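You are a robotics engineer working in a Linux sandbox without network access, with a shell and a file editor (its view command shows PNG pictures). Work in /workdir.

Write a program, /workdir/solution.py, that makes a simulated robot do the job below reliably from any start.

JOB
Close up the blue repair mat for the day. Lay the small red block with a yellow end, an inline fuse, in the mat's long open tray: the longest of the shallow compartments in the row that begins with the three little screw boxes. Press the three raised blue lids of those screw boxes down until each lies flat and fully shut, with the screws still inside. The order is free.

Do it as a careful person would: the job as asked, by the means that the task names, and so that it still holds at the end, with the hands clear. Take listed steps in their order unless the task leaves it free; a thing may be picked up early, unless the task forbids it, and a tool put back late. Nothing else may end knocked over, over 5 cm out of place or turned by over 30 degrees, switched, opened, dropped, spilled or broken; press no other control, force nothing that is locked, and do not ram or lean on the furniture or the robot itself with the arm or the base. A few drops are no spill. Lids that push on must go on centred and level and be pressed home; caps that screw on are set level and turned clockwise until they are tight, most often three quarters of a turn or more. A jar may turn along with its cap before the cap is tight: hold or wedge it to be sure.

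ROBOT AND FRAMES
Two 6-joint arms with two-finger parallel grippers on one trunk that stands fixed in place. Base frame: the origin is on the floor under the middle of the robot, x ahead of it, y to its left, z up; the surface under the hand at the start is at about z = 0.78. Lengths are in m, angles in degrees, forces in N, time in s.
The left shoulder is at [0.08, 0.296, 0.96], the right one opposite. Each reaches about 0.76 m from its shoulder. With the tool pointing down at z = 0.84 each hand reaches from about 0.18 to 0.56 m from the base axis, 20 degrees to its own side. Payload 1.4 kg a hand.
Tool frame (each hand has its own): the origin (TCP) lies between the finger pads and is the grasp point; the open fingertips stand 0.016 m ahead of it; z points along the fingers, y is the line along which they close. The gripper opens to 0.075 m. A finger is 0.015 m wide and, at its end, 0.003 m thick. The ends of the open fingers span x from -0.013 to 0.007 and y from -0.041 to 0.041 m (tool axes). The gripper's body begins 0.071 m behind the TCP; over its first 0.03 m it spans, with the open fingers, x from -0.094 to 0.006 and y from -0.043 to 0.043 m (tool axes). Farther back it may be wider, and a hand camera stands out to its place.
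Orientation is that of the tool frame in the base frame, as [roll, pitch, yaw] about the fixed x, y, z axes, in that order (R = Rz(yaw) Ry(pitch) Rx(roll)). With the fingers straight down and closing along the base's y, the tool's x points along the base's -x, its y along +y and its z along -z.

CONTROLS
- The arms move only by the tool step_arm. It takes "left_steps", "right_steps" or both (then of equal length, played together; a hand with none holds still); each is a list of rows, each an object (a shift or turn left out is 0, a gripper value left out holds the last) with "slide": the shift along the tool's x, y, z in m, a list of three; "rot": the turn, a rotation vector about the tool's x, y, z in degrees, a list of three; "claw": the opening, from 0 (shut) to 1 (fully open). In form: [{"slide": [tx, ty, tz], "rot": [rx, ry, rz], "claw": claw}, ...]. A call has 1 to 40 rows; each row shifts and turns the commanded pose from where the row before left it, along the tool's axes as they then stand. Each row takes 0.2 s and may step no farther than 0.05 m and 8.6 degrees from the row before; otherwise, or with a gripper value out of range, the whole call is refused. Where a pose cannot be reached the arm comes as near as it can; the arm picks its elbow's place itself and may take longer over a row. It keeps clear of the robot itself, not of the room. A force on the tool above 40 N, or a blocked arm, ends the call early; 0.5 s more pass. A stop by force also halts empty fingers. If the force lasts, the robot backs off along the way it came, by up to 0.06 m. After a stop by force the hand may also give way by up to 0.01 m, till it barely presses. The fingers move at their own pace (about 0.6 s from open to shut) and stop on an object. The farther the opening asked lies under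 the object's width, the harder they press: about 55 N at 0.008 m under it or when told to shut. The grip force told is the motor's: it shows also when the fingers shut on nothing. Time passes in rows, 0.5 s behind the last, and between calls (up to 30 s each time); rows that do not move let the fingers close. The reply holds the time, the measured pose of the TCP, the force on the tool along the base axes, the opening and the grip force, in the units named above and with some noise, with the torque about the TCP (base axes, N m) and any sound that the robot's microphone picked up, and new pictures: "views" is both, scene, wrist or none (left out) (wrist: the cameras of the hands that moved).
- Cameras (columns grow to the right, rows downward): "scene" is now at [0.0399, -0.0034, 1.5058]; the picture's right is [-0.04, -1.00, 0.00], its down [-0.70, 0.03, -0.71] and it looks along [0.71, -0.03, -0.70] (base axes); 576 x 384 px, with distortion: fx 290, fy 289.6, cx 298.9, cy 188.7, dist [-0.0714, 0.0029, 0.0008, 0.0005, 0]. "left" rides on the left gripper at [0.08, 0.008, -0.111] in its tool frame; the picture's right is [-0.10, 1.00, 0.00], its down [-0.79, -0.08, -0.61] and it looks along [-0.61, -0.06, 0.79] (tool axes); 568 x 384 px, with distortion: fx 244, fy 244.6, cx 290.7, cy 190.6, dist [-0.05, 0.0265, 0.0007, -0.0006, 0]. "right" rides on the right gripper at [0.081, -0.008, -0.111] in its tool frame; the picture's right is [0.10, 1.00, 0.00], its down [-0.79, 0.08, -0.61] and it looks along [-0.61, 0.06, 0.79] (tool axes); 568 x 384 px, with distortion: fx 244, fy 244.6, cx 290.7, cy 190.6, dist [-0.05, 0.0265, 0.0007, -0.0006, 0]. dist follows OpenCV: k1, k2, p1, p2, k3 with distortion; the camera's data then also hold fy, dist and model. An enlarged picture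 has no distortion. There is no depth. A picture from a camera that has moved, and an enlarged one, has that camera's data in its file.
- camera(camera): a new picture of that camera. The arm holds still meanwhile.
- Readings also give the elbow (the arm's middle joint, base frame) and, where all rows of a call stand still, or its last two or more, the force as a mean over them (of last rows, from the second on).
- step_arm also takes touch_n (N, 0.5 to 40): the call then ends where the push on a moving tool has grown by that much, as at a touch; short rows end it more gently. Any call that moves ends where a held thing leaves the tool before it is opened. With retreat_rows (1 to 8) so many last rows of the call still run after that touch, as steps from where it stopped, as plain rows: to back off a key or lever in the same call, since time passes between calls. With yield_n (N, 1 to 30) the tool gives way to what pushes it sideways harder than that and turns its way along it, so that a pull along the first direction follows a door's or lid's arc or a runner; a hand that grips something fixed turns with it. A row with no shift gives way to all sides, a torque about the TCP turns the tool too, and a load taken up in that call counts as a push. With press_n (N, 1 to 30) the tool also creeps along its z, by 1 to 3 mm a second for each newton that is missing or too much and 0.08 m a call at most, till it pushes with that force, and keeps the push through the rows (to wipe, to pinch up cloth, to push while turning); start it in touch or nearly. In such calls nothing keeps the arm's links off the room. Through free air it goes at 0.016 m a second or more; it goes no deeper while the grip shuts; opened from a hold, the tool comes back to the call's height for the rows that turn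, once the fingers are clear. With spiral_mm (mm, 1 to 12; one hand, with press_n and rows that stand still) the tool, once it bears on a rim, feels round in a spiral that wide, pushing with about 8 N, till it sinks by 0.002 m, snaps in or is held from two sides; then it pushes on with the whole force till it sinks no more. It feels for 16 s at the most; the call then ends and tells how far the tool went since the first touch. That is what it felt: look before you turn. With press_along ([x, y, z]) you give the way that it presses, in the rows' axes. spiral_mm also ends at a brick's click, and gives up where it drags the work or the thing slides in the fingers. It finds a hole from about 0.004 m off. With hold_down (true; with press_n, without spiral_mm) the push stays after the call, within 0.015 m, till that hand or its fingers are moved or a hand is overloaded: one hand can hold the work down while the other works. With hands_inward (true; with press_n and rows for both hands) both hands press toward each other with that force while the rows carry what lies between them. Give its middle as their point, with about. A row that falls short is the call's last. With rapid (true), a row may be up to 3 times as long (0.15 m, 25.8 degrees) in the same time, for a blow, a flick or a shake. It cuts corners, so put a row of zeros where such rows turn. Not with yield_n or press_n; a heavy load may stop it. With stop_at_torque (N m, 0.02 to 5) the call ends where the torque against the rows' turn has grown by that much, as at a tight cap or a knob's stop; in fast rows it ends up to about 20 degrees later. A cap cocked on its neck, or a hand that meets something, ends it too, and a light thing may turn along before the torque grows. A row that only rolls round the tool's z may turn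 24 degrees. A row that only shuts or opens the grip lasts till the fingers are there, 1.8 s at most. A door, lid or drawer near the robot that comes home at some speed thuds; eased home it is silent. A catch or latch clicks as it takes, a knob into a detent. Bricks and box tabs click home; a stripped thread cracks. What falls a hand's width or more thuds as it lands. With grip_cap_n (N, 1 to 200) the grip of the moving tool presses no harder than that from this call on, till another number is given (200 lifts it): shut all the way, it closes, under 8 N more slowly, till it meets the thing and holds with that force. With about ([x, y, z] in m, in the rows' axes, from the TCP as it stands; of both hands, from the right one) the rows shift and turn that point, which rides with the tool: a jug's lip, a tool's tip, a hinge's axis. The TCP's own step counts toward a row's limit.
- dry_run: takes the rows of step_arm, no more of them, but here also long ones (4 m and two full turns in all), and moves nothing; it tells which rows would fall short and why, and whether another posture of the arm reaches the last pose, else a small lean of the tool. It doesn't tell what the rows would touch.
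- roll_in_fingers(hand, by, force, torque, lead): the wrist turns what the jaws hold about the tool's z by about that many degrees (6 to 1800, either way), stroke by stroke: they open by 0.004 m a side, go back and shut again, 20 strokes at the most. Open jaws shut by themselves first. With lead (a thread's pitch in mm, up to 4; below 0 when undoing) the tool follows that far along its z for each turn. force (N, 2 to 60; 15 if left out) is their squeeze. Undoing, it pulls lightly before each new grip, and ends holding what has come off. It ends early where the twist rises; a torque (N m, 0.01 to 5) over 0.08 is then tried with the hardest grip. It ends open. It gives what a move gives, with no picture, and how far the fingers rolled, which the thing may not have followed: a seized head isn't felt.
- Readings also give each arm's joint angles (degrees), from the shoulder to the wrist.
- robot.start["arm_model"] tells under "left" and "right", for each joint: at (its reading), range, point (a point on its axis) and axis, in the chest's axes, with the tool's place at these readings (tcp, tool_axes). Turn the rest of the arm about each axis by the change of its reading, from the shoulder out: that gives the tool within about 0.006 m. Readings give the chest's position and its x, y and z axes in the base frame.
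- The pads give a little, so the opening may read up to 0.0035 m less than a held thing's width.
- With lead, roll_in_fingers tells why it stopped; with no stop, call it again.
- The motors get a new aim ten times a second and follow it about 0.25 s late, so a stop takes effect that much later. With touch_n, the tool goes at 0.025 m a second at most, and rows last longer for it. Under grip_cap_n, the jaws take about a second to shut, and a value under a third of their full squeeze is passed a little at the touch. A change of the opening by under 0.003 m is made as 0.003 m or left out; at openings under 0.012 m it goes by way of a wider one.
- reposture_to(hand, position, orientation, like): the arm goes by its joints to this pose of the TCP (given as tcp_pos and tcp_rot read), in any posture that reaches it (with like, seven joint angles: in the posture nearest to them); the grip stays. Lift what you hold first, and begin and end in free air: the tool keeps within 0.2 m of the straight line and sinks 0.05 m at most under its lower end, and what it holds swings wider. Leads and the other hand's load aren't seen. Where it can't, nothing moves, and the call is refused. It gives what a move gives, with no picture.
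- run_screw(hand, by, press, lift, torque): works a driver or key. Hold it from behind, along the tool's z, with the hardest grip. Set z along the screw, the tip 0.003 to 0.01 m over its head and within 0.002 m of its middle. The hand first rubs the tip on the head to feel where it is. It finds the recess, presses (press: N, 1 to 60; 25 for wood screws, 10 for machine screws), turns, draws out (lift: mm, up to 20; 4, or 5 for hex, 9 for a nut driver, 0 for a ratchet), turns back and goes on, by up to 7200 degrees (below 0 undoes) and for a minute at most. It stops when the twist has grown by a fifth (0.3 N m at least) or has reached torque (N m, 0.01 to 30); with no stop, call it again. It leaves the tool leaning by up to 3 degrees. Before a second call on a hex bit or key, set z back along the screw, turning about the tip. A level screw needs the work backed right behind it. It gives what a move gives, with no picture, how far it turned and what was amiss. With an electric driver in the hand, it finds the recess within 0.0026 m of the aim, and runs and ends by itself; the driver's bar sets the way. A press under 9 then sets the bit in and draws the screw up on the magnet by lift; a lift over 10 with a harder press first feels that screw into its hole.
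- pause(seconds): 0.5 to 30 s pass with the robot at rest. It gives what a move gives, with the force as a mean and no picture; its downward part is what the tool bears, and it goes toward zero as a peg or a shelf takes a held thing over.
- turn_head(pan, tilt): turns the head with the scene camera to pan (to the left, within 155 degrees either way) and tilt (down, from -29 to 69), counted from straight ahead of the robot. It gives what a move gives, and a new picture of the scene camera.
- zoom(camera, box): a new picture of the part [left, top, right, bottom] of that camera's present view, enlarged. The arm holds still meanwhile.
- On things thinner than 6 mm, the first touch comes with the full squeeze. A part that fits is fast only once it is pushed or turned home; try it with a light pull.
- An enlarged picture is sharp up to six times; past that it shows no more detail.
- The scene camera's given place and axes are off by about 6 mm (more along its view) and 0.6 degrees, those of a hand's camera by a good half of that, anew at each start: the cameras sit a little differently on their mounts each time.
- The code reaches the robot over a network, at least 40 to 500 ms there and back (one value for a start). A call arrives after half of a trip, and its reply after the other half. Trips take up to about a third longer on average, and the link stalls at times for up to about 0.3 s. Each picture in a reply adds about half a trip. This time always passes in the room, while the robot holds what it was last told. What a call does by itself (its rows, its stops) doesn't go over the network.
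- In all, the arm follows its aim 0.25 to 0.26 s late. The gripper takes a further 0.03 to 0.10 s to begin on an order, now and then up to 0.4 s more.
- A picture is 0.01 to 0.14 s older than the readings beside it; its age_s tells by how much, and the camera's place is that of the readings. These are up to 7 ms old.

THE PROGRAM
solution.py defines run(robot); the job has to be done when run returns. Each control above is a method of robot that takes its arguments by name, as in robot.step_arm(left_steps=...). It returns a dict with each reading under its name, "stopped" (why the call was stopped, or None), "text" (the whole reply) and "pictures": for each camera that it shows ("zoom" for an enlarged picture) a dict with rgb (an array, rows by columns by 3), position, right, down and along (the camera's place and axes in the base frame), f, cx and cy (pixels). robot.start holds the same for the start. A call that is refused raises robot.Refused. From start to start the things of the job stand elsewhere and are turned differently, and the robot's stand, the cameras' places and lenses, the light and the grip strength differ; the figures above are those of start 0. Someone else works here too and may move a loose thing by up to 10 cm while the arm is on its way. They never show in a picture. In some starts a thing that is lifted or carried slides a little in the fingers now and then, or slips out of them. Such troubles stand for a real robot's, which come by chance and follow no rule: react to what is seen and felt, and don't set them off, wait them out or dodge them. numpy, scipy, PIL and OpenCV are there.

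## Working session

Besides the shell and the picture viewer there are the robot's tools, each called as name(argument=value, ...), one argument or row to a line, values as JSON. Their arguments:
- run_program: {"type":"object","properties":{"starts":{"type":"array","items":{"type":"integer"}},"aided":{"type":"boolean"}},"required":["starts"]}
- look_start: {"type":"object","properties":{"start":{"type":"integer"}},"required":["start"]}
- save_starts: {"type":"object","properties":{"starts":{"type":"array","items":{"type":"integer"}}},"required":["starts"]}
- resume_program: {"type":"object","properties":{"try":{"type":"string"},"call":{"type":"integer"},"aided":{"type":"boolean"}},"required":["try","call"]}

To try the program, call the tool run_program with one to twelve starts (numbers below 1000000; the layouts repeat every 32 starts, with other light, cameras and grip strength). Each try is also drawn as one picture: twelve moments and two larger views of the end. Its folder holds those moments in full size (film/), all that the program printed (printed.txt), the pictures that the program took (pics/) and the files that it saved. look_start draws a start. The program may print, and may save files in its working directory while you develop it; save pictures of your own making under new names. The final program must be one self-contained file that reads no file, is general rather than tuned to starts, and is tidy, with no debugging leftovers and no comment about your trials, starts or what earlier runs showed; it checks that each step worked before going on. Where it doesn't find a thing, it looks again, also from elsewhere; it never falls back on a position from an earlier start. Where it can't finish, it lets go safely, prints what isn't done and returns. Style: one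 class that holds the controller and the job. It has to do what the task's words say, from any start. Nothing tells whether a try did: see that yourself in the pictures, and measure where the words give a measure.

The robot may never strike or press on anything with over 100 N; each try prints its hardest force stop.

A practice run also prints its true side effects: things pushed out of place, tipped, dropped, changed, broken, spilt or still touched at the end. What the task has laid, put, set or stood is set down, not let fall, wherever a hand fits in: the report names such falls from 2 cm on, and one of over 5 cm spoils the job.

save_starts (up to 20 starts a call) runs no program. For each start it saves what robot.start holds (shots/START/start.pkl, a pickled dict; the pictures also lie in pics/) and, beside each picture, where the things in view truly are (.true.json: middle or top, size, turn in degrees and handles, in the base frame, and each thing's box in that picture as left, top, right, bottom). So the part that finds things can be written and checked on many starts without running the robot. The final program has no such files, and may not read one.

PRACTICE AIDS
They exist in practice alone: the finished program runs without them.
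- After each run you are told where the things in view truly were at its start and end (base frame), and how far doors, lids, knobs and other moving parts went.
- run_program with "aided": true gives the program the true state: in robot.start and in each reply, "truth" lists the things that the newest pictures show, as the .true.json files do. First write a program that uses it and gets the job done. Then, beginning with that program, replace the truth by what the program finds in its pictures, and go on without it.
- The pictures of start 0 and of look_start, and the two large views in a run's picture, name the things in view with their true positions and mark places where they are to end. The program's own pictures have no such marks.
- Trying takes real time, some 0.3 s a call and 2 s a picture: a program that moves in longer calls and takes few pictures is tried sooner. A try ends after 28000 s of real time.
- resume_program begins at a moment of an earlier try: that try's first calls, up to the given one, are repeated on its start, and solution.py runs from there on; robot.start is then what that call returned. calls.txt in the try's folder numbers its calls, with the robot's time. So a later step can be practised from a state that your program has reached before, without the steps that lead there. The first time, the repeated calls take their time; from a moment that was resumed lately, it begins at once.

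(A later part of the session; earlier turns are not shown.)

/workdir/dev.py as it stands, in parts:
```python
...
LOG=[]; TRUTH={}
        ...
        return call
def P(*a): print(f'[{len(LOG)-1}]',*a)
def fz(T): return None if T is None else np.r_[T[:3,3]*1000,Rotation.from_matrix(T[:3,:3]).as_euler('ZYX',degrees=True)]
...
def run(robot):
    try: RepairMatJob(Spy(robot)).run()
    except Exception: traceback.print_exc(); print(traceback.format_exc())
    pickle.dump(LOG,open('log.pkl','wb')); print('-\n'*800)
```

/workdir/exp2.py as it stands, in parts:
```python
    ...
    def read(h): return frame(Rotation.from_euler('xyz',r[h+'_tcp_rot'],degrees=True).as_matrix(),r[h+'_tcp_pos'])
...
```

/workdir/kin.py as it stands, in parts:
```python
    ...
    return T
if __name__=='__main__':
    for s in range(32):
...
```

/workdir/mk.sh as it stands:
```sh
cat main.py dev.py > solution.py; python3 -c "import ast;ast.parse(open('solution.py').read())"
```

```bash
cd /workdir && sed -n 315,585p main.py
```

```text
    # ---------------------------------------------------------------- the mat

    @staticmethod
    def mat_edges():
        """Points on the mat's edges, their normals, and which of them lie on its outline."""
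        edges = [(*edge, True) for edge in OUTLINE] + [(*edge, False) for edge in LEDGES]
        for x0, x1, y0, y1 in POCKETS:
            edges += [((x, y0 + 0.002), (x, y1 - 0.002), 0, (n, 0), False) for x, n in ((x0, 1), (x1, -1))]
            edges += [((x0 + 0.002, y), (x1 - 0.002, y), 0, (0, n), False) for y, n in ((y0, 1), (y1, -1))]
        rows = np.array([[*point, height, *normal, 0, outline] for a, b, height, normal, outline in edges
                         for point in np.linspace(a, b, max(2, int(np.hypot(*np.subtract(a, b)) / 0.006)))])
        return rows[:, :3], rows[:, 3:6], rows[:, 6] > 0

    def mat_guesses(self, picture, layers, camera, reach, turns):
        """The camera frames that fit best when the mat is tried at many shifts, for each of turns."""
        cell = 0.0015
        cells = int(reach / cell)
        low = -(MAT_HALF + reach + 0.03)
        x, y = np.meshgrid(*(np.arange(v, -v, cell) for v in low), indexing="ij")
        top = sample(layers, project(picture, camera, np.dstack([x, y, 0 * x])))
        maps = []
        for axis, sign in ((0, 1), (0, -1), (1, 1), (1, -1)):
            for strength in edge_strength(np.roll(top, sign, axis), np.roll(top, -sign, axis)):
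                strength = cv2.GaussianBlur(cv2.dilate(np.maximum(strength, 0), np.ones((3, 3))), (0, 0), 1)
                maps.append(strength - cv2.blur(strength, (21, 21)))
        windows = np.lib.stride_tricks.sliding_window_view(np.array(maps), (2 * cells + 1,) * 2, axis=(1, 2))
        nx, ny = self.edge_normals[:, :2].T
        kind = 2 * np.where(nx != 0, nx < 0, 2 + (ny < 0)) + self.on_outline
        eye = camera[:3, 3]
        middle = (eye - camera[:3, 2] * eye[2] / min(camera[2, 2], -0.8)) * [1, 1, 0]
        found = []
        for turn in turns:
            motion = nudge(np.r_[0, 0, turn[3], np.radians(turn[:3])], middle)
            points = apply(motion, self.edge_points)
            points = eye + (points - eye) * eye[2] / (eye[2] - points[:, 2:])
            index = np.round((points[:, :2] - low) / cell).astype(int) - cells
            inside = ((index >= 0) & (index < windows.shape[1:3])).all(1)
            score = windows[kind[inside], index[inside, 0], index[inside, 1]].sum(0)
            shift = (np.array(np.unravel_index(score.argmax(), score.shape)) - cells) * cell
            found.append((score.max(), inverse(frame(np.eye(3), [*shift, 0]) @ motion) @ camera))
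        return [guess for _, guess in sorted(found, key=lambda item: -item[0])[:4]]

    def edge_offsets(self, picture, layers, camera, reach):
        """How far along its normal each edge point shows in the picture, and how clearly."""
        offsets = np.linspace(-reach, reach, 25)
        upper, lower = (sample(layers, project(picture, camera, self.edge_points[:, None]
                                               + (offsets + side)[:, None] * self.edge_normals[:, None]))
                        for side in (-0.001, 0.001))
        rim, outline = edge_strength(upper, lower)
        strength = np.where(self.on_outline[:, None], outline, rim)
        best = (strength * (1 - 0.3 * (offsets / reach) ** 2)).argmax(1)
        return offsets[best], strength[np.arange(len(best)), best]

    def fit_mat(self, picture, prior, pivot, spread, reach, turns):
        """The camera's frame in the mat's frame, or None.

        spread tells how far the prior may be off: shifts of pivot (a point in the camera's frame), then turns.
        """
        layers = mat_layers(picture)
        best, best_score = None, 0
        for camera in [prior] + self.mat_guesses(picture, layers, prior, reach, turns):
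            for width in (0.005, 0.004, 0.003, 0.002, 0.002):
                offsets, strength = self.edge_offsets(picture, layers, camera, width)
                use = strength > 0.15
                points, slope, offsets = self.edge_points[use], self.edge_normals[use], offsets[use]
                rays = points - camera[:3, 3]
                slope[:, 2] = -(slope * rays).sum(1) / rays[:, 2]
                about = apply(camera, pivot)
                jacobian = -np.hstack([slope, np.cross(points - about, slope)])
                drift, change = difference(camera, prior, pivot), np.zeros(6)
                for _ in range(5):
                    weight = np.sqrt(np.minimum(strength[use] / 0.6, 1)) / 0.002 ** 2
                    weight /= 1 + (3 * (jacobian @ change - offsets) / width) ** 2
                    change = np.linalg.solve(jacobian.T @ (jacobian * weight[:, None]) + np.diag(spread ** -2.0),
                                             jacobian.T @ (weight * offsets) - drift / spread ** 2)
                camera = nudge(change, about) @ camera
            offsets, strength = self.edge_offsets(picture, layers, camera, 0.002)
            matched = ((strength > 0.15) & (np.abs(offsets) < 0.001)).sum()
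            upper = project(picture, camera, self.edge_points - 0.002 * self.edge_normals)
            visible = (sample(layers, upper[:, None])[:, 0, 0] > 0.7).sum()
            score = matched - 2 * ((difference(camera, prior, pivot) / spread) ** 2).sum()
            if matched >= max(60, 0.5 * visible) and score > best_score:
                best, best_score = camera, score
        return best

    def find_mat(self, pan, tilt):
        """Looks that way with the head. Sets the mat's frame and the head camera's, if the mat shows."""
        self.state = self.robot.turn_head(pan=pan, tilt=tilt)
        scene = self.state["pictures"]["scene"]
        given, top = camera_frame(scene), BENCH_Z + MAT_HEIGHT
        count, labels, stats, _ = cv2.connectedComponentsWithStats(cleaned(mat_layers(scene)[..., 0] > 0.6, 3))
        if count < 2:
            return False
        points = on_plane(scene, given, np.argwhere(labels == 1 + stats[1:, 4].argmax())[:, ::-1], top)
        if np.isnan(points).any():
            return False
        middle, _, angle = cv2.minAreaRect((points[:, :2] * 1000).astype(np.float32))
        rough = level_frame([*np.divide(middle, 1000), top], (angle + 45) % 90 - 45)
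        picture = self.enlarge("scene", scene, project(scene, given, apply(rough, CORNERS * [*MAT_HALF, 0])), 10)
        camera = self.fit_mat(picture, inverse(rough) @ given, np.zeros(3), np.r_[0.04, 0.04, 0.015, 0.012, 0.012, 0.06],
                              0.045, [(0, 0, yaw, lift) for yaw in (-3, -1.5, 0, 1.5, 3) for lift in (-0.012, 0, 0.012)])
        if camera is None:
            return False
        seen = given @ inverse(camera)
        ray = seen[:3, 3] - given[:3, 3]
        self.mat = level_frame(given[:3, 3] + ray * (top - given[2, 3]) / ray[2], heading(seen))
        self.scene, self.scene_camera = scene, self.mat @ camera
        return True

    def scene_close_up(self, points):
        return self.enlarge("scene", self.scene, project(self.scene, self.scene_camera, points), 8)

    def mat_pose(self, point, yaw=0, pitch=0):
        return np.r_[apply(self.mat, point), heading(self.mat) + yaw, pitch, 0]

    def floor_under(self, point):
        on_mat = (np.abs(apply(inverse(self.mat), point)[:2]) < MAT_HALF).all()
        return BENCH_Z + on_mat * (MAT_HEIGHT - FLOOR_DEPTH)

    # ---------------------------------------------------------------- where a hand truly is

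    def calibrate_camera(self, hand):
        """Finds where the camera sits on the hand, from the open fingertips seen against the mat."""
        given = self.given_mount[hand]
        tips = np.array([(TIP_CORNER + [0, self.gap(hand) / 2, 0]) * [1, side, 1] for side in (-1, 1)])
        plain = self.robot.start["pictures"][hand]
        picture = self.enlarge(hand, plain, project(plain, given, tips), 40)
        fingers = np.argwhere(cleaned(mat_layers(picture)[..., 0] < 0.5, 5))[:, ::-1]
        seen = []
        for tip, beyond in zip(project(picture, given, tips), project(picture, given, tips + [0, 0, 0.01])):
            near = fingers[np.linalg.norm(fingers - tip, axis=1) < 85]
            if len(near) < 100:
                raise RuntimeError(f"the {hand} camera doesn't show the fingertips")
            along = near @ (beyond - tip) / np.linalg.norm(beyond - tip)
            seen.append(near[along > along.max() - 6].mean(0))
        fit = least_squares(lambda shift: (project(picture, frame(np.eye(3), shift) @ given, tips) - seen).ravel(),
                            np.zeros(3), x_scale=0.001)
        if np.abs(fit.fun).max() > 5 or np.linalg.norm(fit.x) > 0.025:
            raise RuntimeError(f"the {hand} camera doesn't show the fingertips clearly")
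        self.mount[hand] = frame(np.eye(3), fit.x) @ given

    def locate_hand(self, hand, wide=False):
        """Corrects the hand's pose by the mat in its camera. Tells whether that worked."""
        picture = self.hand_picture(hand)
        if wide:
            spread, reach = np.r_[0.015, 0.015, 0.006, 0.06, 0.06, 0.06], 0.045
            turns = itertools.product((-4, 0, 4), (-4, 0, 4), (-6, -3, 0, 3, 6), (-0.008, 0, 0.008))
        else:
            spread, reach = np.r_[0.004, 0.004, 0.002, 0.02, 0.02, 0.02], 0.012
            turns = itertools.product((-1.5, 1.5), (-1.5, 1.5), (-1.5, 0, 1.5), (0,))
        camera = self.fit_mat(picture, inverse(self.mat) @ self.hand_camera(hand, picture),
                              apply(inverse(self.mount[hand]), TIP), spread, reach, turns)
        if camera is not None:
            tool = self.mat @ camera @ inverse(self.mount[hand])
            self.error[hand] = difference(tool, self.read_frame_of(hand, picture), TIP)
        return camera is not None

    def bring_over_mat(self, hand):
        """Brings the open hand over the mat, where it calibrates its camera and finds its true pose."""
        side = 0.10 if hand == "left" else -0.07
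        trouble = RuntimeError(f"the {hand} camera doesn't find the mat")
        for ahead, aside in ((0.02, 0), (-0.03, 0), (0.0, -0.4 * side)):
            self.move(hand, self.mat_pose([ahead, side + aside, 0.09]), gap=FULL_GAP, pace=0.04)
            try:
                if hand not in self.mount:
                    self.calibrate_camera(hand)
                if self.locate_hand(hand, wide=True):
                    return
            except RuntimeError as error:
                trouble = error
        raise trouble

    # ---------------------------------------------------------------- the lids

    def lid_readings(self):
        """For each lid: how far it stands out behind the mat (m), and how dark the darkest line on its box is."""
        picture = self.scene_close_up(apply(self.mat, [[0.09, 0.21, 0], [0.21, 0.065, 0]]))
        layers = mat_layers(picture)
        readings = []
        for middle in LID_Y:
            x, y = np.meshgrid(np.arange(0.094, 0.22, 0.0004), middle + np.arange(-0.015, 0.0151, 0.0005), indexing="ij")
            top = sample(layers, project(picture, self.scene_camera, apply(self.mat, np.dstack([x, y, 0 * x + 0.002]))))
            behind = (x[:, 0] > HINGE_X + 0.003) & (np.nan_to_num(top[..., 0]).mean(1) > 0.5)
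            box = top[x[:, 0] < HINGE_X - 0.004, :, 1]
            darkness = np.percentile((np.median(box, axis=0) - box).max(0), 85)
            readings.append((behind.sum() * 0.0004, darkness))
        return readings

    def open_lids(self):
        return [lid for lid, (behind, darkness) in enumerate(self.lid_readings())
                if behind > 0.002 or not darkness < (0.75 if lid in self.latched else 0.45)]

    def lid_way(self, lid, pitch):
        """Down behind the raised lid, then forward and down round its hinge."""
        return np.array([self.mat_pose([HINGE_X + 0.004 - radius * np.cos(angle), LID_Y[lid],
                                        0.004 + radius * np.sin(angle)], pitch=pitch)
                         for radius, angle in zip((0.078, 0.046, 0.046, 0.046, 0.046), np.radians([92, 92, 70, 50, 35]))])

    def lid_stance(self, lids):
        """The hand that reaches the lids with the least lean, and that lean."""
        for pitch, hand in itertools.product(range(12, 38, 2), HANDS):
            if all(self.reach_margin(hand, self.lid_way(lid, pitch)).min() > 0.012 for lid in lids):
                return hand, pitch
        raise RuntimeError("the lids are out of reach")

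    def shut_lid(self, hand, lid, pitch):
        way = self.lid_way(lid, pitch)
        self.move(hand, raised(self.pose(hand), max(way[0, 2] - self.pose(hand)[2], 0)), way[0], gap=0)
        if not self.locate_hand(hand):
            raise RuntimeError("the mat isn't where it was")
        self.move(hand, way[1], pace=0.012)
        self.move(hand, *way[2:], pace=0.01)
        spot = self.mat_pose([HINGE_X - 0.039, LID_Y[lid], 0.002], pitch=pitch)
        self.move(hand, raised(spot, 0.018), pace=0.006)
        self.locate_hand(hand)
        self.move(hand, raised(spot, 0.008), pace=0.006)
        for force in PRESS_FORCES:
            self.move(hand, raised(self.pose(hand), -force / 350), pace=0.005, touch=force)
            if "click" in self.state["text"] and np.linalg.norm(self.pose(hand)[:2] - spot[:2]) < 0.015:
                self.latched.add(lid)
                break
        for _ in range(3):
            self.move(hand, raised(spot, 0.06), pace=0.02)
            if self.pose(hand)[2] > spot[2] + 0.04:
                break

    def shut_lids(self, lids):
        hand, pitch = self.lid_stance(lids)
        self.bring_over_mat(hand)
        for lid in lids:
            self.latched.discard(lid)
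            self.shut_lid(hand, lid, pitch)
        self.park(hand)

    # ---------------------------------------------------------------- seeing the fuse

    def red_spots(self, picture, camera):
        """Places on the bench where the picture shows a red patch of about the fuse's size."""
        count, _, stats, middles = cv2.connectedComponentsWithStats(fuse_masks(picture)[1].astype(np.uint8))
        if count < 2:
            return []
        places = on_plane(picture, camera, middles[1:], BENCH_Z + FUSE_SIZE[2] / 2)
        areas = stats[1:, 4] * (((places - camera[:3, 3]) @ camera[:3, 2]) / picture["f"]) ** 2
        return list(places[(areas > 1e-4) & (areas < 20e-4)])

    @staticmethod
    def fuse_extents(picture, camera, fuse):
        """How far the fuse reaches in the picture along each of BEARINGS: as a whole, and its red part."""
        parts = []
        for middle, half, radius in FUSE_PARTS:
            points = apply(fuse, middle + CORNERS * (np.array(half) - radius))
            pixels = project(picture, camera, points)
            depth = np.maximum((points - camera[:3, 3]) @ camera[:3, 2], 0.02)
            slant = np.hypot(1, (pixels - [picture["cx"], picture["cy"]]) @ BEARINGS.T / picture["f"])
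            parts.append((pixels @ BEARINGS.T + slant * (radius * picture["f"] / depth)[:, None]).max(0))
        return np.array([np.maximum(*parts), parts[0]])

    def fit_fuse(self, picture, camera, guesses, spread, tolerance=0.0007):
        """The fuse's frame from its outline in an enlarged picture, or None. spread is in the base's axes."""
        place = guesses[0][:3, 3]
        scale = picture["f"] / max((place - camera[:3, 3]) @ camera[:3, 2], 0.02)
        warm, red = (cleaned(mask, 3) for mask in fuse_masks(picture))
        count, labels, stats, middles = cv2.connectedComponentsWithStats(red)
        distances = np.linalg.norm(middles - project(picture, camera, place[None]), axis=1)
        patches = [i for i in range(1, count) if stats[i, 4] > 6e-5 * scale ** 2 and distances[i] < 0.04 * scale]
        if not patches:
            return None
        body = labels == max(patches, key=lambda i: stats[i, 4])
        near = cv2.distanceTransform((~body).astype(np.uint8), cv2.DIST_L2, 3)
        _, groups = cv2.connectedComponents(warm)
        whole = np.isin(groups, groups[(near < 0.003 * scale) & (warm > 0)]) & (near < 0.022 * scale)
```

run_program(
  starts=[4],
  aided=true,
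)

```text
start 4: the program ran to its end; ended at 113 s after 107 calls; force stops 0; side effects: none; picture: runs/006_start4/film.png
truly, at the start (base frame, m): inline fuse middle [0.53, -0.099, 0.786], turned 107.0 degrees; long mat tray top [0.447, -0.139, 0.783], turned -90.0 degrees; first screw box lid middle [0.474, 0.129, 0.815], turned to 70.0 degrees (shut 0.0, open 150.0); second screw box lid middle [0.474, 0.089, 0.815], turned to 70.0 degrees (shut 0.0, open 150.0); third screw box lid middle [0.474, 0.047, 0.815], turned to 70.0 degrees (shut 0.0, open 150.0); propeller tray middle [0.527, -0.45, 0.789], turned -90.0 degrees; silicone repair mat middle [0.335, -0.05, 0.784], turned -90.0 degrees; clockwise spare propeller middle [0.521, 0.369, 0.784], turned -40.0 degrees; anticlockwise propeller middle [0.648, 0.2, 0.812], turned -90.0 degrees; front right motor middle [0.651, 0.188, 0.799], turned to -0.0 degrees (shut 0.0, open 360.0); throttle stick middle [0.591, -0.768, 0.84], turned to -0.0 degrees (shut 0.0, open 48.0); propeller nut middle [0.654, 0.009, 0.818], turned -90.0 degrees; clockwise propeller middle [0.661, 0.018, 0.812], turned -90.0 degrees; front left motor middle [0.654, 0.009, 0.799], turned to -0.0 degrees (shut 0.0, open 360.0); spare nut middle [0.597, 0.476, 0.786], turned -90.0 degrees; spare nut middle [0.613, 0.462, 0.786], turned -67.0 degrees
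truly, at the end (base frame, m): inline fuse middle [0.447, -0.142, 0.789], turned 90.0 degrees; long mat tray top [0.447, -0.139, 0.783], turned -90.0 degrees; first screw box lid middle [0.457, 0.128, 0.79], turned to -0.0 degrees (shut 0.0, open 150.0); second screw box lid middle [0.457, 0.088, 0.79], turned to -0.0 degrees (shut 0.0, open 150.0); third screw box lid middle [0.457, 0.047, 0.79], turned to -0.0 degrees (shut 0.0, open 150.0); clockwise spare propeller middle [0.521, 0.369, 0.784], turned -40.0 degrees; propeller tray middle [0.527, -0.45, 0.789], turned -90.0 degrees; nut tray middle [0.617, 0.5, 0.789], turned -90.0 degrees; propeller nut middle [0.651, 0.188, 0.818], turned -90.0 degrees; anticlockwise propeller middle [0.648, 0.2, 0.812], turned -90.0 degrees; front right motor middle [0.651, 0.188, 0.799], turned to -0.0 degrees (shut 0.0, open 360.0)
truly, parts that move: first screw box lid turns from 0 (shut) to 150 (open) degrees: 70 at the start, -0 to 70 on the way, -0 at the end; second screw box lid turns from 0 (shut) to 150 (open) degrees: 70 at the start, -0 to 70 on the way, -0 at the end; third screw box lid turns from 0 (shut) to 150 (open) degrees: 70 at the start, -0 to 70 on the way, -0 at the end; front right motor turns from 0 (shut) to 360 (open) degrees: -0 at the start, -0 to -0 on the way, -0 at the end; throttle stick turns from 0 (shut) to 48 (open) degrees: -0 at the start, -0 to -0 on the way, -0 at the end; front left motor turns from 0 (shut) to 360 (open) degrees: -0 at the start, -0 to -0 on the way, -0 at the end; rear left motor turns from 0 (shut) to 360 (open) degrees: -0 at the start, -0 to -0 on the way, -0 at the end; battery connector turns from 0 (shut) to 82 (open) degrees: 67.1 at the start, 67.1 to 67.1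 on the way, 67.1 at the end
89.7    0.4   -0.6] err [-3.2 -1.3 21.8] F [-1.8, -0.7, -1.4] gap 0.0192 touch 4  
[100]    move r t 103.9 at [ 444.5 -144.6  799.4   89.7    0.5   -1. ] err [-1.8 -0.5 21.6] F [-2.5, -1.9, 1.0] gap 0.0192 touch 6  
[100] touch_down 7.6
[101] gap 0.0322 0.0326 0.0 ([0.447, -0.142, 0.789], 90.0, 0)
[102]    move r t 106.8 at [ 441.3 -146.8  827.6   89.7    0.    -0. ] err [-3.2 -2.7 -6.9] F [-1.0, -0.1, -1.7] gap 0.0326    
[103]    move r t 110.7 at [ 280.1 -457.7  969.9    0.2    0.3    1.2] err [ 0.1  2.3 -0.1] F [0.7, -0.9, -1.1] gap 0.0326    
[105] mat True [332.5 -49.6 789.   -0.    0.    0. ] [0.335, -0.05, 0.784]
[106] lids [(np.float64(0.0), 0.26), (np.float64(0.0), 0.29), (np.float64(0.0), 0.31)] {0, 1, 2}
[107] fuse scene [ 445.3 -142.6  789.4   89.9   -1.     0.2] 0 in mat [112.8 -93. ] ([0.447, -0.142, 0.789], 90.0, 0)
Done: the lids are shut and the fuse lies in the tray.
-
-
-
-
-
-
-
-
-
-
-
-
-
-
-
-
-
-
-
-
-
-
-
-
-
-
-
-
-
-
-
-
-
-
-
-
-
-
-
-
-
-
-
-
-
-
-
-
-
-
-
-
-
-
-
-
-
-
-
-
-
-
-
-
-
-
-
-
-
-
-
-
-
-
-
-
-
-
-
-
-
-
-
-
-
-
-
-
-
-
-
-
-
-
-
-
-
-
-
-
-
-
-
-
-
-
-
-
-
-
-
-
-
-
-
-
-
-
-
-
-
-
-
-
-
-
-
-
-
-
-
-
-
-
-
-
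-
-
-
-
-
-
-
-
-
-
-
-
-
-
-
-
-
-
-
-
-
-
-
-
-
-
-
-
-
-
-
-
-
-
-
-
-
-
-
-
-
-
-
-
-
-
-
-
-
-
-
-
-
-
-
-
-
-
-
-
-
-
-
-
-
-
-
-
-
-
-
-
-
-
-
-
-
-
-
-
-
-
-
-
-
-
-
-
-
-
-
-
-
-
-
-
-
-
-
-
-
-
-
-
-
-
-
-
-
-
-
-
-
-
-
-
-
-
-
-
-
-
-
-
-
-
-
-
-
-
-
-
-
-
-
-
-
-
-
-
-
-
-
-
-
-
-
-
-
-
-
-
-
-
-
-
-
-
-
-
-
-
-
-
-
-
-
-
-
-
-
-
-
-
-
-
-
-
-
-
-
-
-
-
-
-
-
-
-
-
-
-
-
-
-
-
-
-
-
-
-
-
-
-
-
-
-
-
-
-
-
-
-
-
-
-
-
-
-
-
-
-
-
-
-
-
-
-
-
-
-
-
-
-
-
-
-
-
-
-
-
-
-
-
-
-
-
-
-
-
-
-
-
-
-
-
-
-
-
-
-
-
-
-
-
-
-
-
-
-
-
-
-
-
-
-
-
-
-
-
-
-
-
-
-
-
-
-
-
-
-
-
-
-
-
-
-
-
-
-
-
-
-
-
-
-
-
-
-
-
-
-
-
-
-
-
-
-
-
-
-
-
-
-
-
-
-
-
-
-
-
-
-
-
-
-
-
-
-
-
-
-
-
-
-
-
-
-
-
-
-
-
-
-
-
-
-
-
-
-
-
-
-
-
-
-
-
-
-
-
-
-
-
-
-
-
-
-
-
-
-
-
-
-
-
-
-
-
-
-
-
-
-
-
-
-
-
-
-
-
-
-
-
-
-
-
-
-
-
-
-
-
-
-
-
-
-
-
-
-
-
-
-
-
-
-
-
-
-
-
-
-
-
-
-
-
-
-
-
-
-
-
-
-
-
-
-
-
-
-
-
-
-
-
-
-
-
-
-
-
-
-
-
-
-
-
-
-
-
-
-
-
-
-
-
-
-
-
-
-
-
-
-
-
-
-
-
-
-
-
-
-
-
-
-
-
-
-
-
-
-
-
-
-
-
-
-
-
-
-
-
-
-
-
-
-
-
-
-
-
-
-
-
-
-
-
-
-
-
-
-
-
-
-
-
-
-
-
-
-
-
-
-
-
-
-
-
-
-
-
-
-
-
-
-
-
-
-
-
-
-
-
-
-
-
-
-
-
-
-
-
-
-
-
-
-
-
-
-
-
-
-
-
-
-
-
-
-
-
-
-
-
-
-
-
-
-
-
-
-
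-
-
-
-
-
-
-
-
-
-
-
-
-
-
-
-
-
-
-
-
-
-
-
-
-
-
-
-
-
-
-
-
-
-
-
-
-
-
-
-
-
-
-
-
-
-
-
-
-
-
-
-
-
-
-
-
-
-
-
-
-
-
-
-
```

```bash
cd /workdir && python3 - <<'E'
s=open('dev.py').read()
s=s.replace("def P(*a): print(f'[{len(LOG)-1}]',*a)","DBG=open('dbg.txt','w')\ndef P(*a): print(f'[{len(LOG)-1}]',*a,file=DBG,flush=True)")
s=s.replace("; print('-\\n'*800)","")
open('dev.py','w').write(s)
E
sh mk.sh; grep -v '^-$' runs/006_start4/printed.txt | cut -c1-200
```

```text
[1]    move l t 2.0 at [298.4 379.1 964.7   0.2  -0.7   0.3] err [-1.6 -0.9 -5.3] F [0.1, -0.6, -3.3] gap 0.0751    
[2]    move r t 3.5 at [ 276.8 -456.4  965.6   -0.4   -0.9    0.3] err [-3.2  3.6 -4.4] F [-1.7, 2.9, -3.3] gap 0.0751    
[4] mat True [332.5 -49.5 789.   -0.    0.    0. ] [0.335, -0.05, 0.784]
[5] lids [(np.float64(12.0), 1.17), (np.float64(12.0), 1.33), (np.float64(12.0), 1.19)] set()
[6] fuse scene [527.3 -98.9 786.5 106.5   0.1  -0.1] 892 in mat [194.8 -49.3] ([0.53, -0.099, 0.786], 107.0, 0)
[6] stance ('left', 12)
[7]    move l t 8.4 at [357.2  54.5 890.7  -0.4   1.   -0.5] err [ 4.6  3.9 11.7] F [-4.6, 3.9, -0.7] gap 0.0751    
[8] calib left [-8.7 -1.3  5.7]
[9] locate left True [ 1.5 10.8  1.4  2.8  2.3 -6. ]
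[10]    move l t 11.4 at [483.  123.6 868.4   0.2  11.5  -0.2] err [-5.3 -4.8 -2.5] F [-5.1, 2.8, -0.7] gap 0.0    
[11] locate left True [-5.5  6.1 -1.1  3.9  3.  -5.9]
[12]    move l t 12.9 at [492.  128.7 845.3  -0.1  12.8   0.1] err [4.8 0.2 6.3] F [-2.7, 0.8, 1.3] gap 0.0    
[13]    move l t 15.0 at [443.8 131.8 806.7  -0.4  10.8   0.7] err [ -4.1   3.3 -12.7] F [7.5, -3.2, -1.3] gap 0.0    
[14]    move l t 15.8 at [441.9 128.3 809.1  -0.   11.8   0.1] err [-0.7 -0.1  0.1] F [2.1, -0.9, -0.5] gap 0.0    
[15] locate left True [-5.4  8.4 -2.6  4.   3.  -5.4]
[16]    move l t 17.1 at [445.3 127.3 805.6   0.5  12.9  -0.5] err [ 2.7 -1.2  6.6] F [-0.8, 0.7, 1.1] gap 0.0    
[17]    move l t 20.1 at [445.2 128.6 793.5   0.6  13.   -0.6] err [-0.1  1.4 33.6] F [0.9, -0.6, 1.3] gap 0.0 touch 16 ['heard: click'] [-0.0, 69.9, 69.9]
[18]    move l t 21.4 at [443.6 128.4 841.9  -0.   12.    0.1] err [ 0.9 -0.1 -9.1] F [-0.3, 0.8, -2.9] gap 0.0    
[19]    move l t 22.6 at [487.6  88.4 882.   -0.2  13.   -0.9] err [-0.7 -0.  11. ] F [-9.4, 5.1, -2.6] gap 0.0    
[20] locate left True [-3.2  8.5 -3.7  4.1  2.8 -5.6]
[21]    move l t 24.3 at [489.   88.8 841.4   0.   12.2   0.1] err [1.8 0.4 2.4] F [-3.7, 2.6, 0.1] gap 0.0    
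[22]    move l t 26.2 at [445.8  89.3 808.9  -0.1  10.8   0.5] err [ -2.1   0.8 -10.5] F [8.0, -4.5, -1.1] gap 0.0    
[23]    move l t 27.0 at [443.1  86.5 808.9  -0.3  11.8   0.3] err [ 0.5 -1.9 -0.1] F [6.0, -3.0, -0.5] gap 0.0    
[24] locate left True [-4.1  9.9 -3.2  4.2  3.  -5.5]
[25]    move l t 28.3 at [444.5  87.3 802.7   0.1  12.6  -0.3] err [ 1.9 -1.1  3.7] F [6.6, -2.8, -0.2] gap 0.0    
[26]    move l t 30.9 at [444.1  88.7 793.2   0.3  12.9  -0.7] err [-0.4  1.4 36.1] F [-1.7, 0.2, 2.0] gap 0.0 touch 16 ['heard: click'] [-0.0, -0.0, 69.8]
[27]    move l t 32.2 at [440.9  89.5 841.1  -0.1  11.2   0.8] err [-1.6  1.  -9.9] F [-0.8, 1.1, -2.1] gap 0.0    
[28]    move l t 33.7 at [489.8  48.9 882.5  -0.1  12.7  -0.6] err [ 1.5  1.4 11.6] F [-4.0, 2.2, -1.7] gap 0.0    
[29] locate left True [-2.9  9.9 -4.9  4.2  3.  -5.6]
[30]    move l t 35.4 at [488.1  46.1 839.8   0.1  12.3  -0.2] err [ 0.9 -1.3  0.9] F [2.4, -2.2, 0.9] gap 0.0    
[31]    move l t 37.3 at [445.3  48.  810.9  -0.2  11.2   0.5] err [-2.6  0.6 -8.4] F [6.1, -3.2, -0.7] gap 0.0    
[32]    move l t 38.1 at [443.4  47.  809.3   0.   11.7   0. ] err [ 0.8 -0.4  0.3] F [8.2, -5.5, -0.6] gap 0.0    
[33] locate left True [-3.  10.9 -4.2  4.2  3.2 -5.5]
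[34]    move l t 39.4 at [443.3  46.8 801.3  -0.   12.3  -0.2] err [ 0.8 -0.7  2.3] F [2.8, -1.8, 0.4] gap 0.0    
[35]    move l t 42.1 at [447.3  44.3 790.2   0.2  13.3  -1.1] err [ 4.  -2.4 34.6] F [0.6, -0.1, 12.7] gap 0.0  16 ['heard: click'] [-0.0, -0.0, -0.0]
[36]    move l t 43.5 at [436.2  51.2 810.4   0.   10.6   1.3] err [ -6.4   3.8 -40.6] F [5.8, -2.5, -2.2] gap 0.0    
[37]    move l t 44.8 at [444.   47.8 851.6  -0.   12.2   0.1] err [1.4 0.4 0.6] F [-0.7, 0.1, -3.4] gap 0.0    
[38]    move l t 47.9 at [298.6 378.4 970.4   0.2   0.1  -0.1] err [-1.4 -1.6  0.4] F [0.5, -1.3, -3.4] gap 0.0    
[40] mat True [332.5 -49.7 789.    0.    0.    0. ] [0.335, -0.05, 0.784]
[41] lids [(np.float64(0.0), 0.27), (np.float64(0.0), 0.3), (np.float64(0.0), 0.31)] {0, 1, 2}
[42] fuse scene [527.1 -99.  786.4 106.7   0.1  -0.2] 894 in mat [194.6 -49.3] ([0.53, -0.099, 0.786], 107.0, 0)
[42] plan {'hand': 'right', 'angles': array([106.7,   0. ,  -4. ]), 'turn': 0.0, 'lay_yaw': 90.003, 'size': 0.02, 'gap': 0.046}
[43]    move r t 52.9 at [ 351.2 -121.6  881.7    0.2   -0.5    0.4] err [-1.3 -1.9  2.7] F [-1.1, -1.1, 1.7] gap 0.0751    
[44] calib right [-5.2 -1.3 -2.4]
[45] locate right True [-3.2  3.7  1.4  1.4 -1.5 -2.4]
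[45] plan {'hand': 'right', 'angles': array([106.7,   0. ,  -4. ]), 'turn': 0.0, 'lay_yaw': 90.003, 'size': 0.02, 'gap': 0.046}
[46]    move r t 57.6 at [ 443.5 -103.2  856.7  106.3   -0.7   -4.2] err [ 1.   0.3 -2.3] F [2.9, 2.3, 0.9] gap 0.0459    
[47] locate right True [-5.7  1.4  0.2  2.3 -2.3 -2.3]
[48]    move r t 59.2 at [ 522.8 -102.6  837.8  106.9   -0.3   -2.8] err [-3.4  0.8 -2.2] F [-9.8, -3.8, -1.5] gap 0.0459    
[50] fuse hand [ 515.4 -105.6  780.2  107.     2.1   -0. ] ([0.53, -0.099, 0.786], 107.0, 0)
[51]    move r t 61.4 at [ 515.5 -109.5  800.2  106.7    0.1   -3.9] err [-1.1 -0.1 -7.8] F [2.1, 2.4, -2.5] gap 0.0459    
[53] fuse hand [526.5 -97.5 787.6 107.5   1.    0. ] ([0.53, -0.099, 0.786], 107.0, 0)
[54]    move r t 63.4 at [532.7 -99.  813.4 107.5   0.3  -5.7] err [ 5.   2.3 15.4] F [-8.1, -4.6, 0.8] gap 0.0459    
[56] fuse hand [526.  -96.6 786.6 107.    1.4  -0.2] ([0.53, -0.099, 0.786], 107.0, 0)
[57]    move r t 65.2 at [530.2 -99.9 801.5 107.3   0.2  -4.8] err [3.  0.5 3.5] F [-1.8, -1.4, 2.1] gap 0.0459    
[59] fuse hand [525.5 -96.6 786.3 106.6   1.5  -0.3] ([0.53, -0.099, 0.786], 107.0, 0)
[60]    move r t 67.1 at [ 526.1 -101.4  796.9  106.5    0.1   -3.8] err [-0.5 -1.  -1.1] F [0.2, 0.0, 0.5] gap 0.0459    
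[62] fuse hand [525.3 -95.8 786.9 107.1   1.6  -0.3] ([0.53, -0.099, 0.786], 107.0, 0)
[63]    move r t 69.0 at [527.5 -99.7 792.4 106.8   0.2  -4.2] err [ 1.  -0.1  2.4] F [0.0, -0.3, 1.4] gap 0.0459    
[64]    move r t 70.1 at [ 523.9 -101.5  787.1  106.8    0.1   -3.1] err [-3.7 -1.8 21.1] F [-9.7, -5.9, -0.7] gap 0.0459 touch 4  
[65]    move r t 71.1 at [ 524.4 -101.3  788.4  106.8   -0.    -3.2] err [-3.1 -1.6 22.4] F [-4.0, -1.9, -0.2] gap 0.0459 touch 6  
[65] touch_down 8.4
Looking again: a finger met something beside the fuse
[66]    move r t 72.3 at [ 516.  -103.9  850.4  107.    -0.4   -1.3] err [ 236.   356.1 -119.6] F [9.2, 3.8, -0.7] gap 0.0459   ['right hand out of reach, approached as far as the arm can: row 3 (row 
[68] mat True [332.6 -49.6 789.   -0.    0.    0. ] [0.335, -0.05, 0.784]
[69] lids [(np.float64(0.0), 0.17), (np.float64(0.0), 0.19), (np.float64(0.0), 0.41)] {0, 1, 2}
[70] fuse scene [527.  -99.  786.4 106.7   0.   -0.2] 4106 in mat [194.4 -49.3] ([0.53, -0.099, 0.786], 107.0, 0)
[70] plan {'hand': 'right', 'angles': array([-73.3,   0. ,   4. ]), 'turn': 180.0, 'lay_yaw': -90.021, 'size': 0.02, 'gap': 0.046}
[71]    move r t 78.8 at [ 349.  -120.5  877.5    0.5   -0.4   -0.6] err [-3.6 -0.8 -1.5] F [7.0, 5.4, 0.2] gap 0.0751    
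[72] locate right True [-4.6  5.   0.6  1.3 -1.9 -2.2]
[72] plan {'hand': 'right', 'angles': array([106.7,   0. ,  -4. ]), 'turn': 0.0, 'lay_yaw': 89.979, 'size': 0.02, 'gap': 0.046}
[73]    move r t 83.2 at [ 442.6 -104.6  861.1  106.1    0.2   -4.5] err [-0.  -1.2  2.1] F [-3.4, 0.1, 0.4] gap 0.0459    
[74] locate right True [-5.9  2.7  0.2  2.  -2.1 -2.2]
[75]    move r t 84.8 at [ 523.5 -100.9  843.5  106.8    0.2   -3.4] err [-2.7  2.5  3.5] F [-5.7, -2.9, 0.6] gap 0.0459    
[77] fuse hand [ 517.5 -103.3  781.5  107.1    2.    -0.2] ([0.53, -0.099, 0.786], 107.0, 0)
[78]    move r t 87.1 at [ 520.8 -108.2  799.5  107.1    0.2   -3.7] err [ 2.1 -1.1 -8.5] F [6.7, 4.1, -1.8] gap 0.0459    
[80] fuse hand [525.9 -96.5 787.  107.2   1.6  -0.2] ([0.53, -0.099, 0.786], 107.0, 0)
[81]    move r t 88.9 at [ 532.  -100.2  810.8  107.3    0.4   -6. ] err [ 4.9  0.1 12.8] F [5.5, 2.6, 0.4] gap 0.0459    
[83] fuse hand [525.1 -94.8 786.3 107.3   1.5  -0.2] ([0.53, -0.099, 0.786], 107.0, 0)
[84]    move r t 90.9 at [ 524.9 -100.2  796.3  107.4   -0.2   -3.2] err [-1.5 -1.5 -1.7] F [-5.3, -3.6, 0.8] gap 0.0459    
[86] fuse hand [524.8 -93.9 786.5 107.2   1.7  -0.4] ([0.53, -0.099, 0.786], 107.0, 0)
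[87]    move r t 92.9 at [524.4 -97.4 789.1 107.4  -0.2  -3.7] err [-1.6  0.3 -0.9] F [-2.7, -1.6, 0.3] gap 0.0459    
[88]    move r t 94.1 at [523.9 -98.7 784.4 107.3  -0.   -3.6] err [-0.5 -1.3 18.4] F [-6.8, -3.7, 0.2] gap 0.0459 touch 4  
[88] touch_down 4.4
[89] gap 0 0.0192 52.0 ([0.525, -0.1, 0.788], 107.0, 0)
[90]    move r t 97.0 at [520.3 -99.1 801.2 107.5  -0.4  -2.4] err [ -1.3  -1.1 -10.8] F [-3.1, -2.2, -2.8] gap 0.0192    
[91]    move r t 98.7 at [ 448.8 -140.7  816.6   90.2   -0.    -0.9] err [4.2 3.9 4. ] F [9.4, 5.0, -1.4] gap 0.0192    
[92] locate right True [-5.6  1.8 -0.5  2.3 -2.7 -2.7]
[94] held [  -3.9    0.2   14.5  180.    -6.8 -179.3] [ 0.1  0.2  5.  -1.1  5.4  0. ] ([0.451, -0.139, 0.818], 90.0, 2)
[95]    move r t 100.2 at [ 446.2 -143.6  815.6   89.8    0.4   -0.7] err [1.4 1.  4.6] F [1.6, 1.1, -0.6] gap 0.0192    
[96] locate right True [-5.4  1.3 -0.3  2.5 -3.1 -2.7]
[98] held [  -4.6    0.3   15.7 -179.9   -5.7 -179.3] [-0.7  0.1  1.3  0.  -1.1  0.2] ([0.449, -0.141, 0.818], 90.0, 3)
[99]    move r t 102.9 at [ 443.1 -145.4  799.6   89.7    0.4   -0.6] err [-3.2 -1.3 21.8] F [-1.8, -0.7, -1.4] gap 0.0192 touch 4  
[100]    move r t 103.9 at [ 444.5 -144.6  799.4   89.7    0.5   -1. ] err [-1.8 -0.5 21.6] F [-2.5, -1.9, 1.0] gap 0.0192 touch 6  
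[100] touch_down 7.6
[101] gap 0.0322 0.0326 0.0 ([0.447, -0.142, 0.789], 90.0, 0)
[102]    move r t 106.8 at [ 441.3 -146.8  827.6   89.7    0.    -0. ] err [-3.2 -2.7 -6.9] F [-1.0, -0.1, -1.7] gap 0.0326    
[103]    move r t 110.7 at [ 280.1 -457.7  969.9    0.2    0.3    1.2] err [ 0.1  2.3 -0.1] F [0.7, -0.9, -1.1] gap 0.0326    
[105] mat True [332.5 -49.6 789.   -0.    0.    0. ] [0.335, -0.05, 0.784]
[106] lids [(np.float64(0.0), 0.26), (np.float64(0.0), 0.29), (np.float64(0.0), 0.31)] {0, 1, 2}
[107] fuse scene [ 445.3 -142.6  789.4   89.9   -1.     0.2] 0 in mat [112.8 -93. ] ([0.447, -0.142, 0.789], 90.0, 0)
Done: the lids are shut and the fuse lies in the tray.
```

View /workdir/runs/006_start4/film.png

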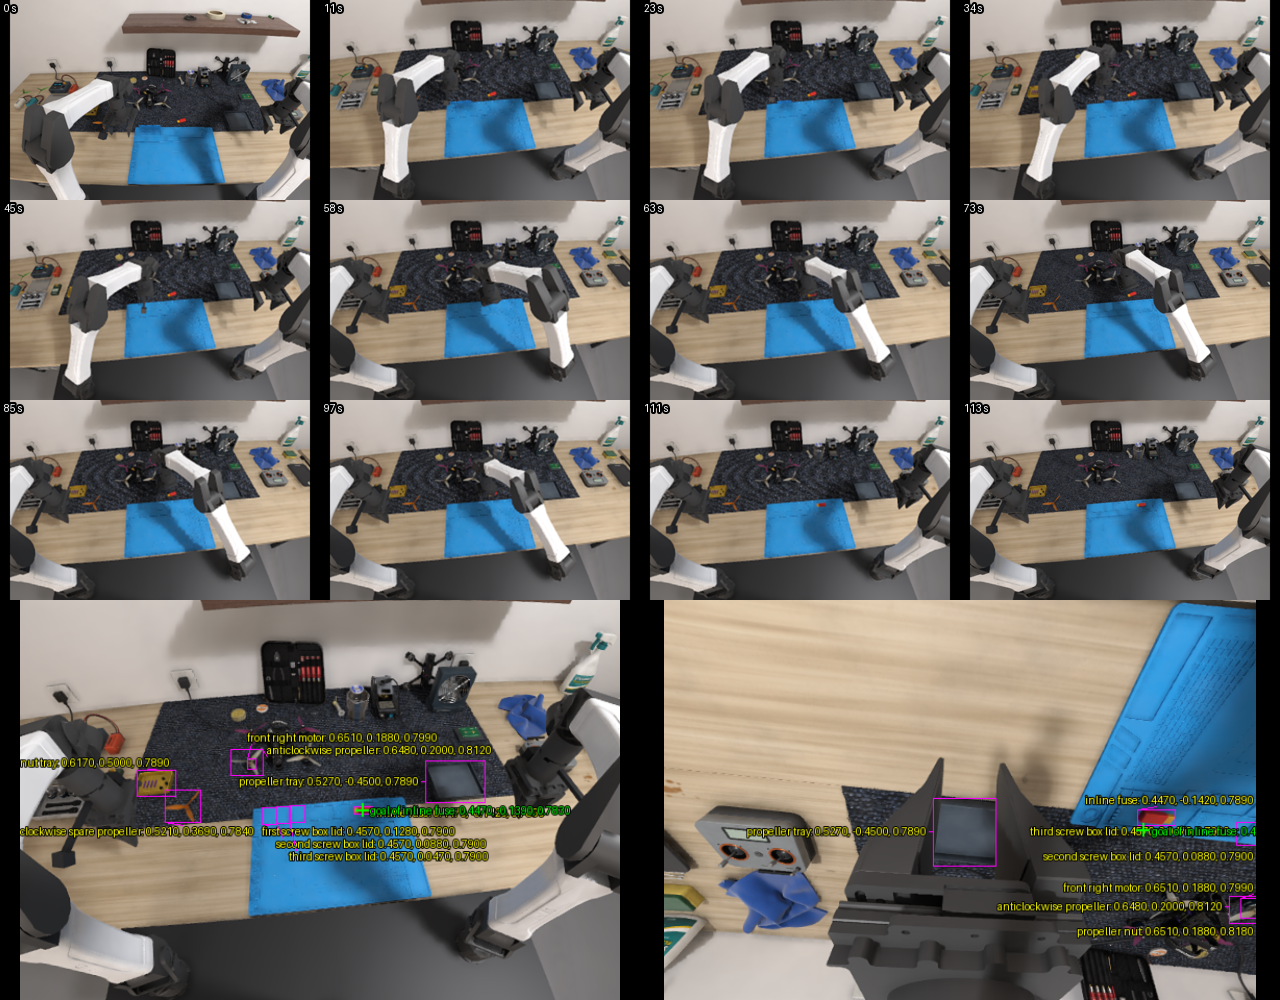

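```bash
cd /workdir && cat > show.py <<'E'
import pickle,sys,cv2,glob,numpy as np
def grid(ims,out,cols=4,scale=0.8):
    ims=[cv2.resize(i,(576,384)) if i.shape[:2]!=(384,576) else i for i in ims]
    while len(ims)%cols: ims.append(ims[0]*0)
    cv2.imwrite(out,cv2.resize(np.vstack([np.hstack(ims[i:i+cols]) for i in range(0,len(ims),cols)]),None,fx=scale,fy=scale,interpolation=cv2.INTER_AREA))
def lab(pic,t):
    im=pic['rgb'][:,:,::-1].copy(); cv2.putText(im,t,(4,18),0,0.7,(0,255,255),2); return im
def load(run): return pickle.load(open(glob.glob(f'runs/{run}*/log.pkl')[0],'rb'))
if __name__=='__main__':
    # show.py RUN i,j,k [cols scale]
    log=load(sys.argv[1]); idx=[int(v) for v in sys.argv[2].split(',')]
    grid([lab(p,f"{i} {k}") for i in idx for k,p in log[i]['pictures'].items()],'v/a.png',int(sys.argv[3]) if len(sys.argv)>3 else 4,float(sys.argv[4]) if len(sys.argv)>4 else 0.6)
E
python3 show.py 006 49,50,52,53,61,62,93,94,97,98,106,107 4 0.65; python3 -c "
from show import *
l=load('006')
for i in (64,66,35,17): print(l[i]['text'][:900]); print('--',l[i]['stopped'])"
```

```text
time: 70.1
left_tcp_pos: [0.3011, 0.3683, 0.9913]
left_tcp_rot: [-175.6, 3.3, -174.1]
left_force: [-0.7, 0.0, 0.1]
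left_torque: [0.02, -0.03, 0.01]
left_finger_gap: 0.0
left_finger_force: 39.8
left_joint angles: [-17.2, 2.5, 0.0, 99.1, 76.0, 85.0, -11.4]
left_elbow: [0.09, 0.309, 1.2242]
right_tcp_pos: [0.5294, -0.1026, 0.8028]
right_tcp_rot: [-179.8, -1.4, -70.8]
right_force: [-9.7, -5.9, -0.7]
right_torque: [0.0, -0.04, 0.04]
right_finger_gap: 0.0459
right_finger_force: 0.0
right_joint angles: [28.2, 66.7, 0.0, 42.1, 71.1, 91.5, -81.0]
right_elbow: [0.2911, -0.176, 1.0641]
right joints allow a turn about the tool's z of: [20.0, -30.0]
chest position: [-0.0001, 0.0001, 0.9599]
chest axes: [[1.0, 0.0, 0.0], [0.0, 1.0, 0.0], [0.0, 0.0, 1.0]]
head pan, tilt: [-6.0, 56.0]
stopped in row 2 (right hand): the force on the tool changed by as much as was asked; the commanded pose now lies on the
-- stopped in row 2 (right hand): the force on the tool changed by as much as was asked; the commanded pose now lies on the row's line, as far along as the tool got
time: 72.3
left_tcp_pos: [0.301, 0.3685, 0.9913]
left_tcp_rot: [-175.5, 3.3, -174.1]
left_force: [0.1, 0.6, 0.3]
left_torque: [0.0, -0.01, -0.02]
left_finger_gap: 0.0
left_finger_force: 40.2
left_joint angles: [-17.2, 2.5, 0.0, 99.1, 76.0, 85.0, -11.4]
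left_elbow: [0.09, 0.309, 1.2242]
right_tcp_pos: [0.522, -0.1047, 0.8661]
right_tcp_rot: [178.4, -1.9, -70.6]
right_force: [9.2, 3.8, -0.7]
right_torque: [-0.03, 0.07, 0.05]
right_finger_gap: 0.0459
right_finger_force: 0.0
right_joint angles: [28.4, 69.5, 0.0, 22.2, 90.1, 91.6, -80.9]
right_elbow: [0.2951, -0.1731, 1.0519]
right hand out of reach, approached as far as the arm can: row 3 (row 3: joint 4 at its end (1 is at the shoulder); short by 0.025 m and 0.0 degrees)
right joints allow a turn about the tool's z of: [0.0, -30.0]
chest position: [-0.0001, 0.0001, 0.9599]
chest axes: [[1.0, 0.0, 0.0], [0.0, 1.0, 0.0], [0.0, 0.0, 1.0]]
head
-- None
time: 42.1
left_tcp_pos: [0.4457, 0.0345, 0.8097]
left_tcp_rot: [-174.3, 16.3, -173.1]
left_force: [0.6, -0.1, 12.7]
left_torque: [0.17, 0.24, 0.04]
left_finger_gap: 0.0
left_finger_force: 40.1
left_joint angles: [33.4, 43.5, 0.0, 83.5, 36.8, 96.0, 38.5]
left_elbow: [0.2279, 0.1891, 1.1511]
right_tcp_pos: [0.2781, -0.4572, 0.9826]
right_tcp_rot: [179.8, -0.7, 179.6]
right_force: [0.2, 0.2, 0.2]
right_torque: [0.0, -0.03, -0.01]
right_finger_gap: 0.0751
right_finger_force: 0.1
right_joint angles: [-30.9, 7.9, 0.0, 95.7, 77.2, 90.2, -30.5]
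right_elbow: [0.1081, -0.329, 1.221]
left joints allow a turn about the tool's z of: [160.0, -80.0]
chest position: [-0.0003, 0.0001, 0.9599]
chest axes: [[1.0, 0.0, 0.0003], [0.0, 1.0, 0.0], [-0.0003, 0.0, 1.0]]
head pan, tilt: [-6.0, 56.0]
heard: click
-- None
time: 20.1
left_tcp_pos: [0.4462, 0.1211, 0.8114]
left_tcp_rot: [-175.1, 15.7, -172.9]
left_force: [0.9, -0.6, 1.3]
left_torque: [0.09, 0.05, 0.04]
left_finger_gap: 0.0
left_finger_force: 40.1
left_joint angles: [23.4, 35.7, 0.0, 96.6, 31.7, 93.6, 29.3]
left_elbow: [0.2199, 0.231, 1.1739]
right_tcp_pos: [0.2781, -0.4572, 0.9826]
right_tcp_rot: [179.8, -0.7, 179.6]
right_force: [-0.1, 0.7, -1.2]
right_torque: [-0.01, 0.0, 0.01]
right_finger_gap: 0.0751
right_finger_force: 0.0
right_joint angles: [-30.9, 7.9, 0.0, 95.7, 77.2, 90.2, -30.5]
right_elbow: [0.1081, -0.329, 1.221]
left joints allow a turn about the tool's z of: [150.0, -90.0]
chest position: [-0.0001, 0.0001, 0.9599]
chest axes: [[1.0, 0.0, 0.0], [0.0, 1.0, 0.0], [0.0, 0.0, 1.0]]
head pan, tilt: [-6.0, 56.0]
heard: click
stopped in row 10 (left hand): the force on the tool changed by as much as was asked; the commanded pose now 
-- stopped in row 10 (left hand): the force on the tool changed by as much as was asked; the commanded pose now lies on the row's line, as far along as the tool got
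```

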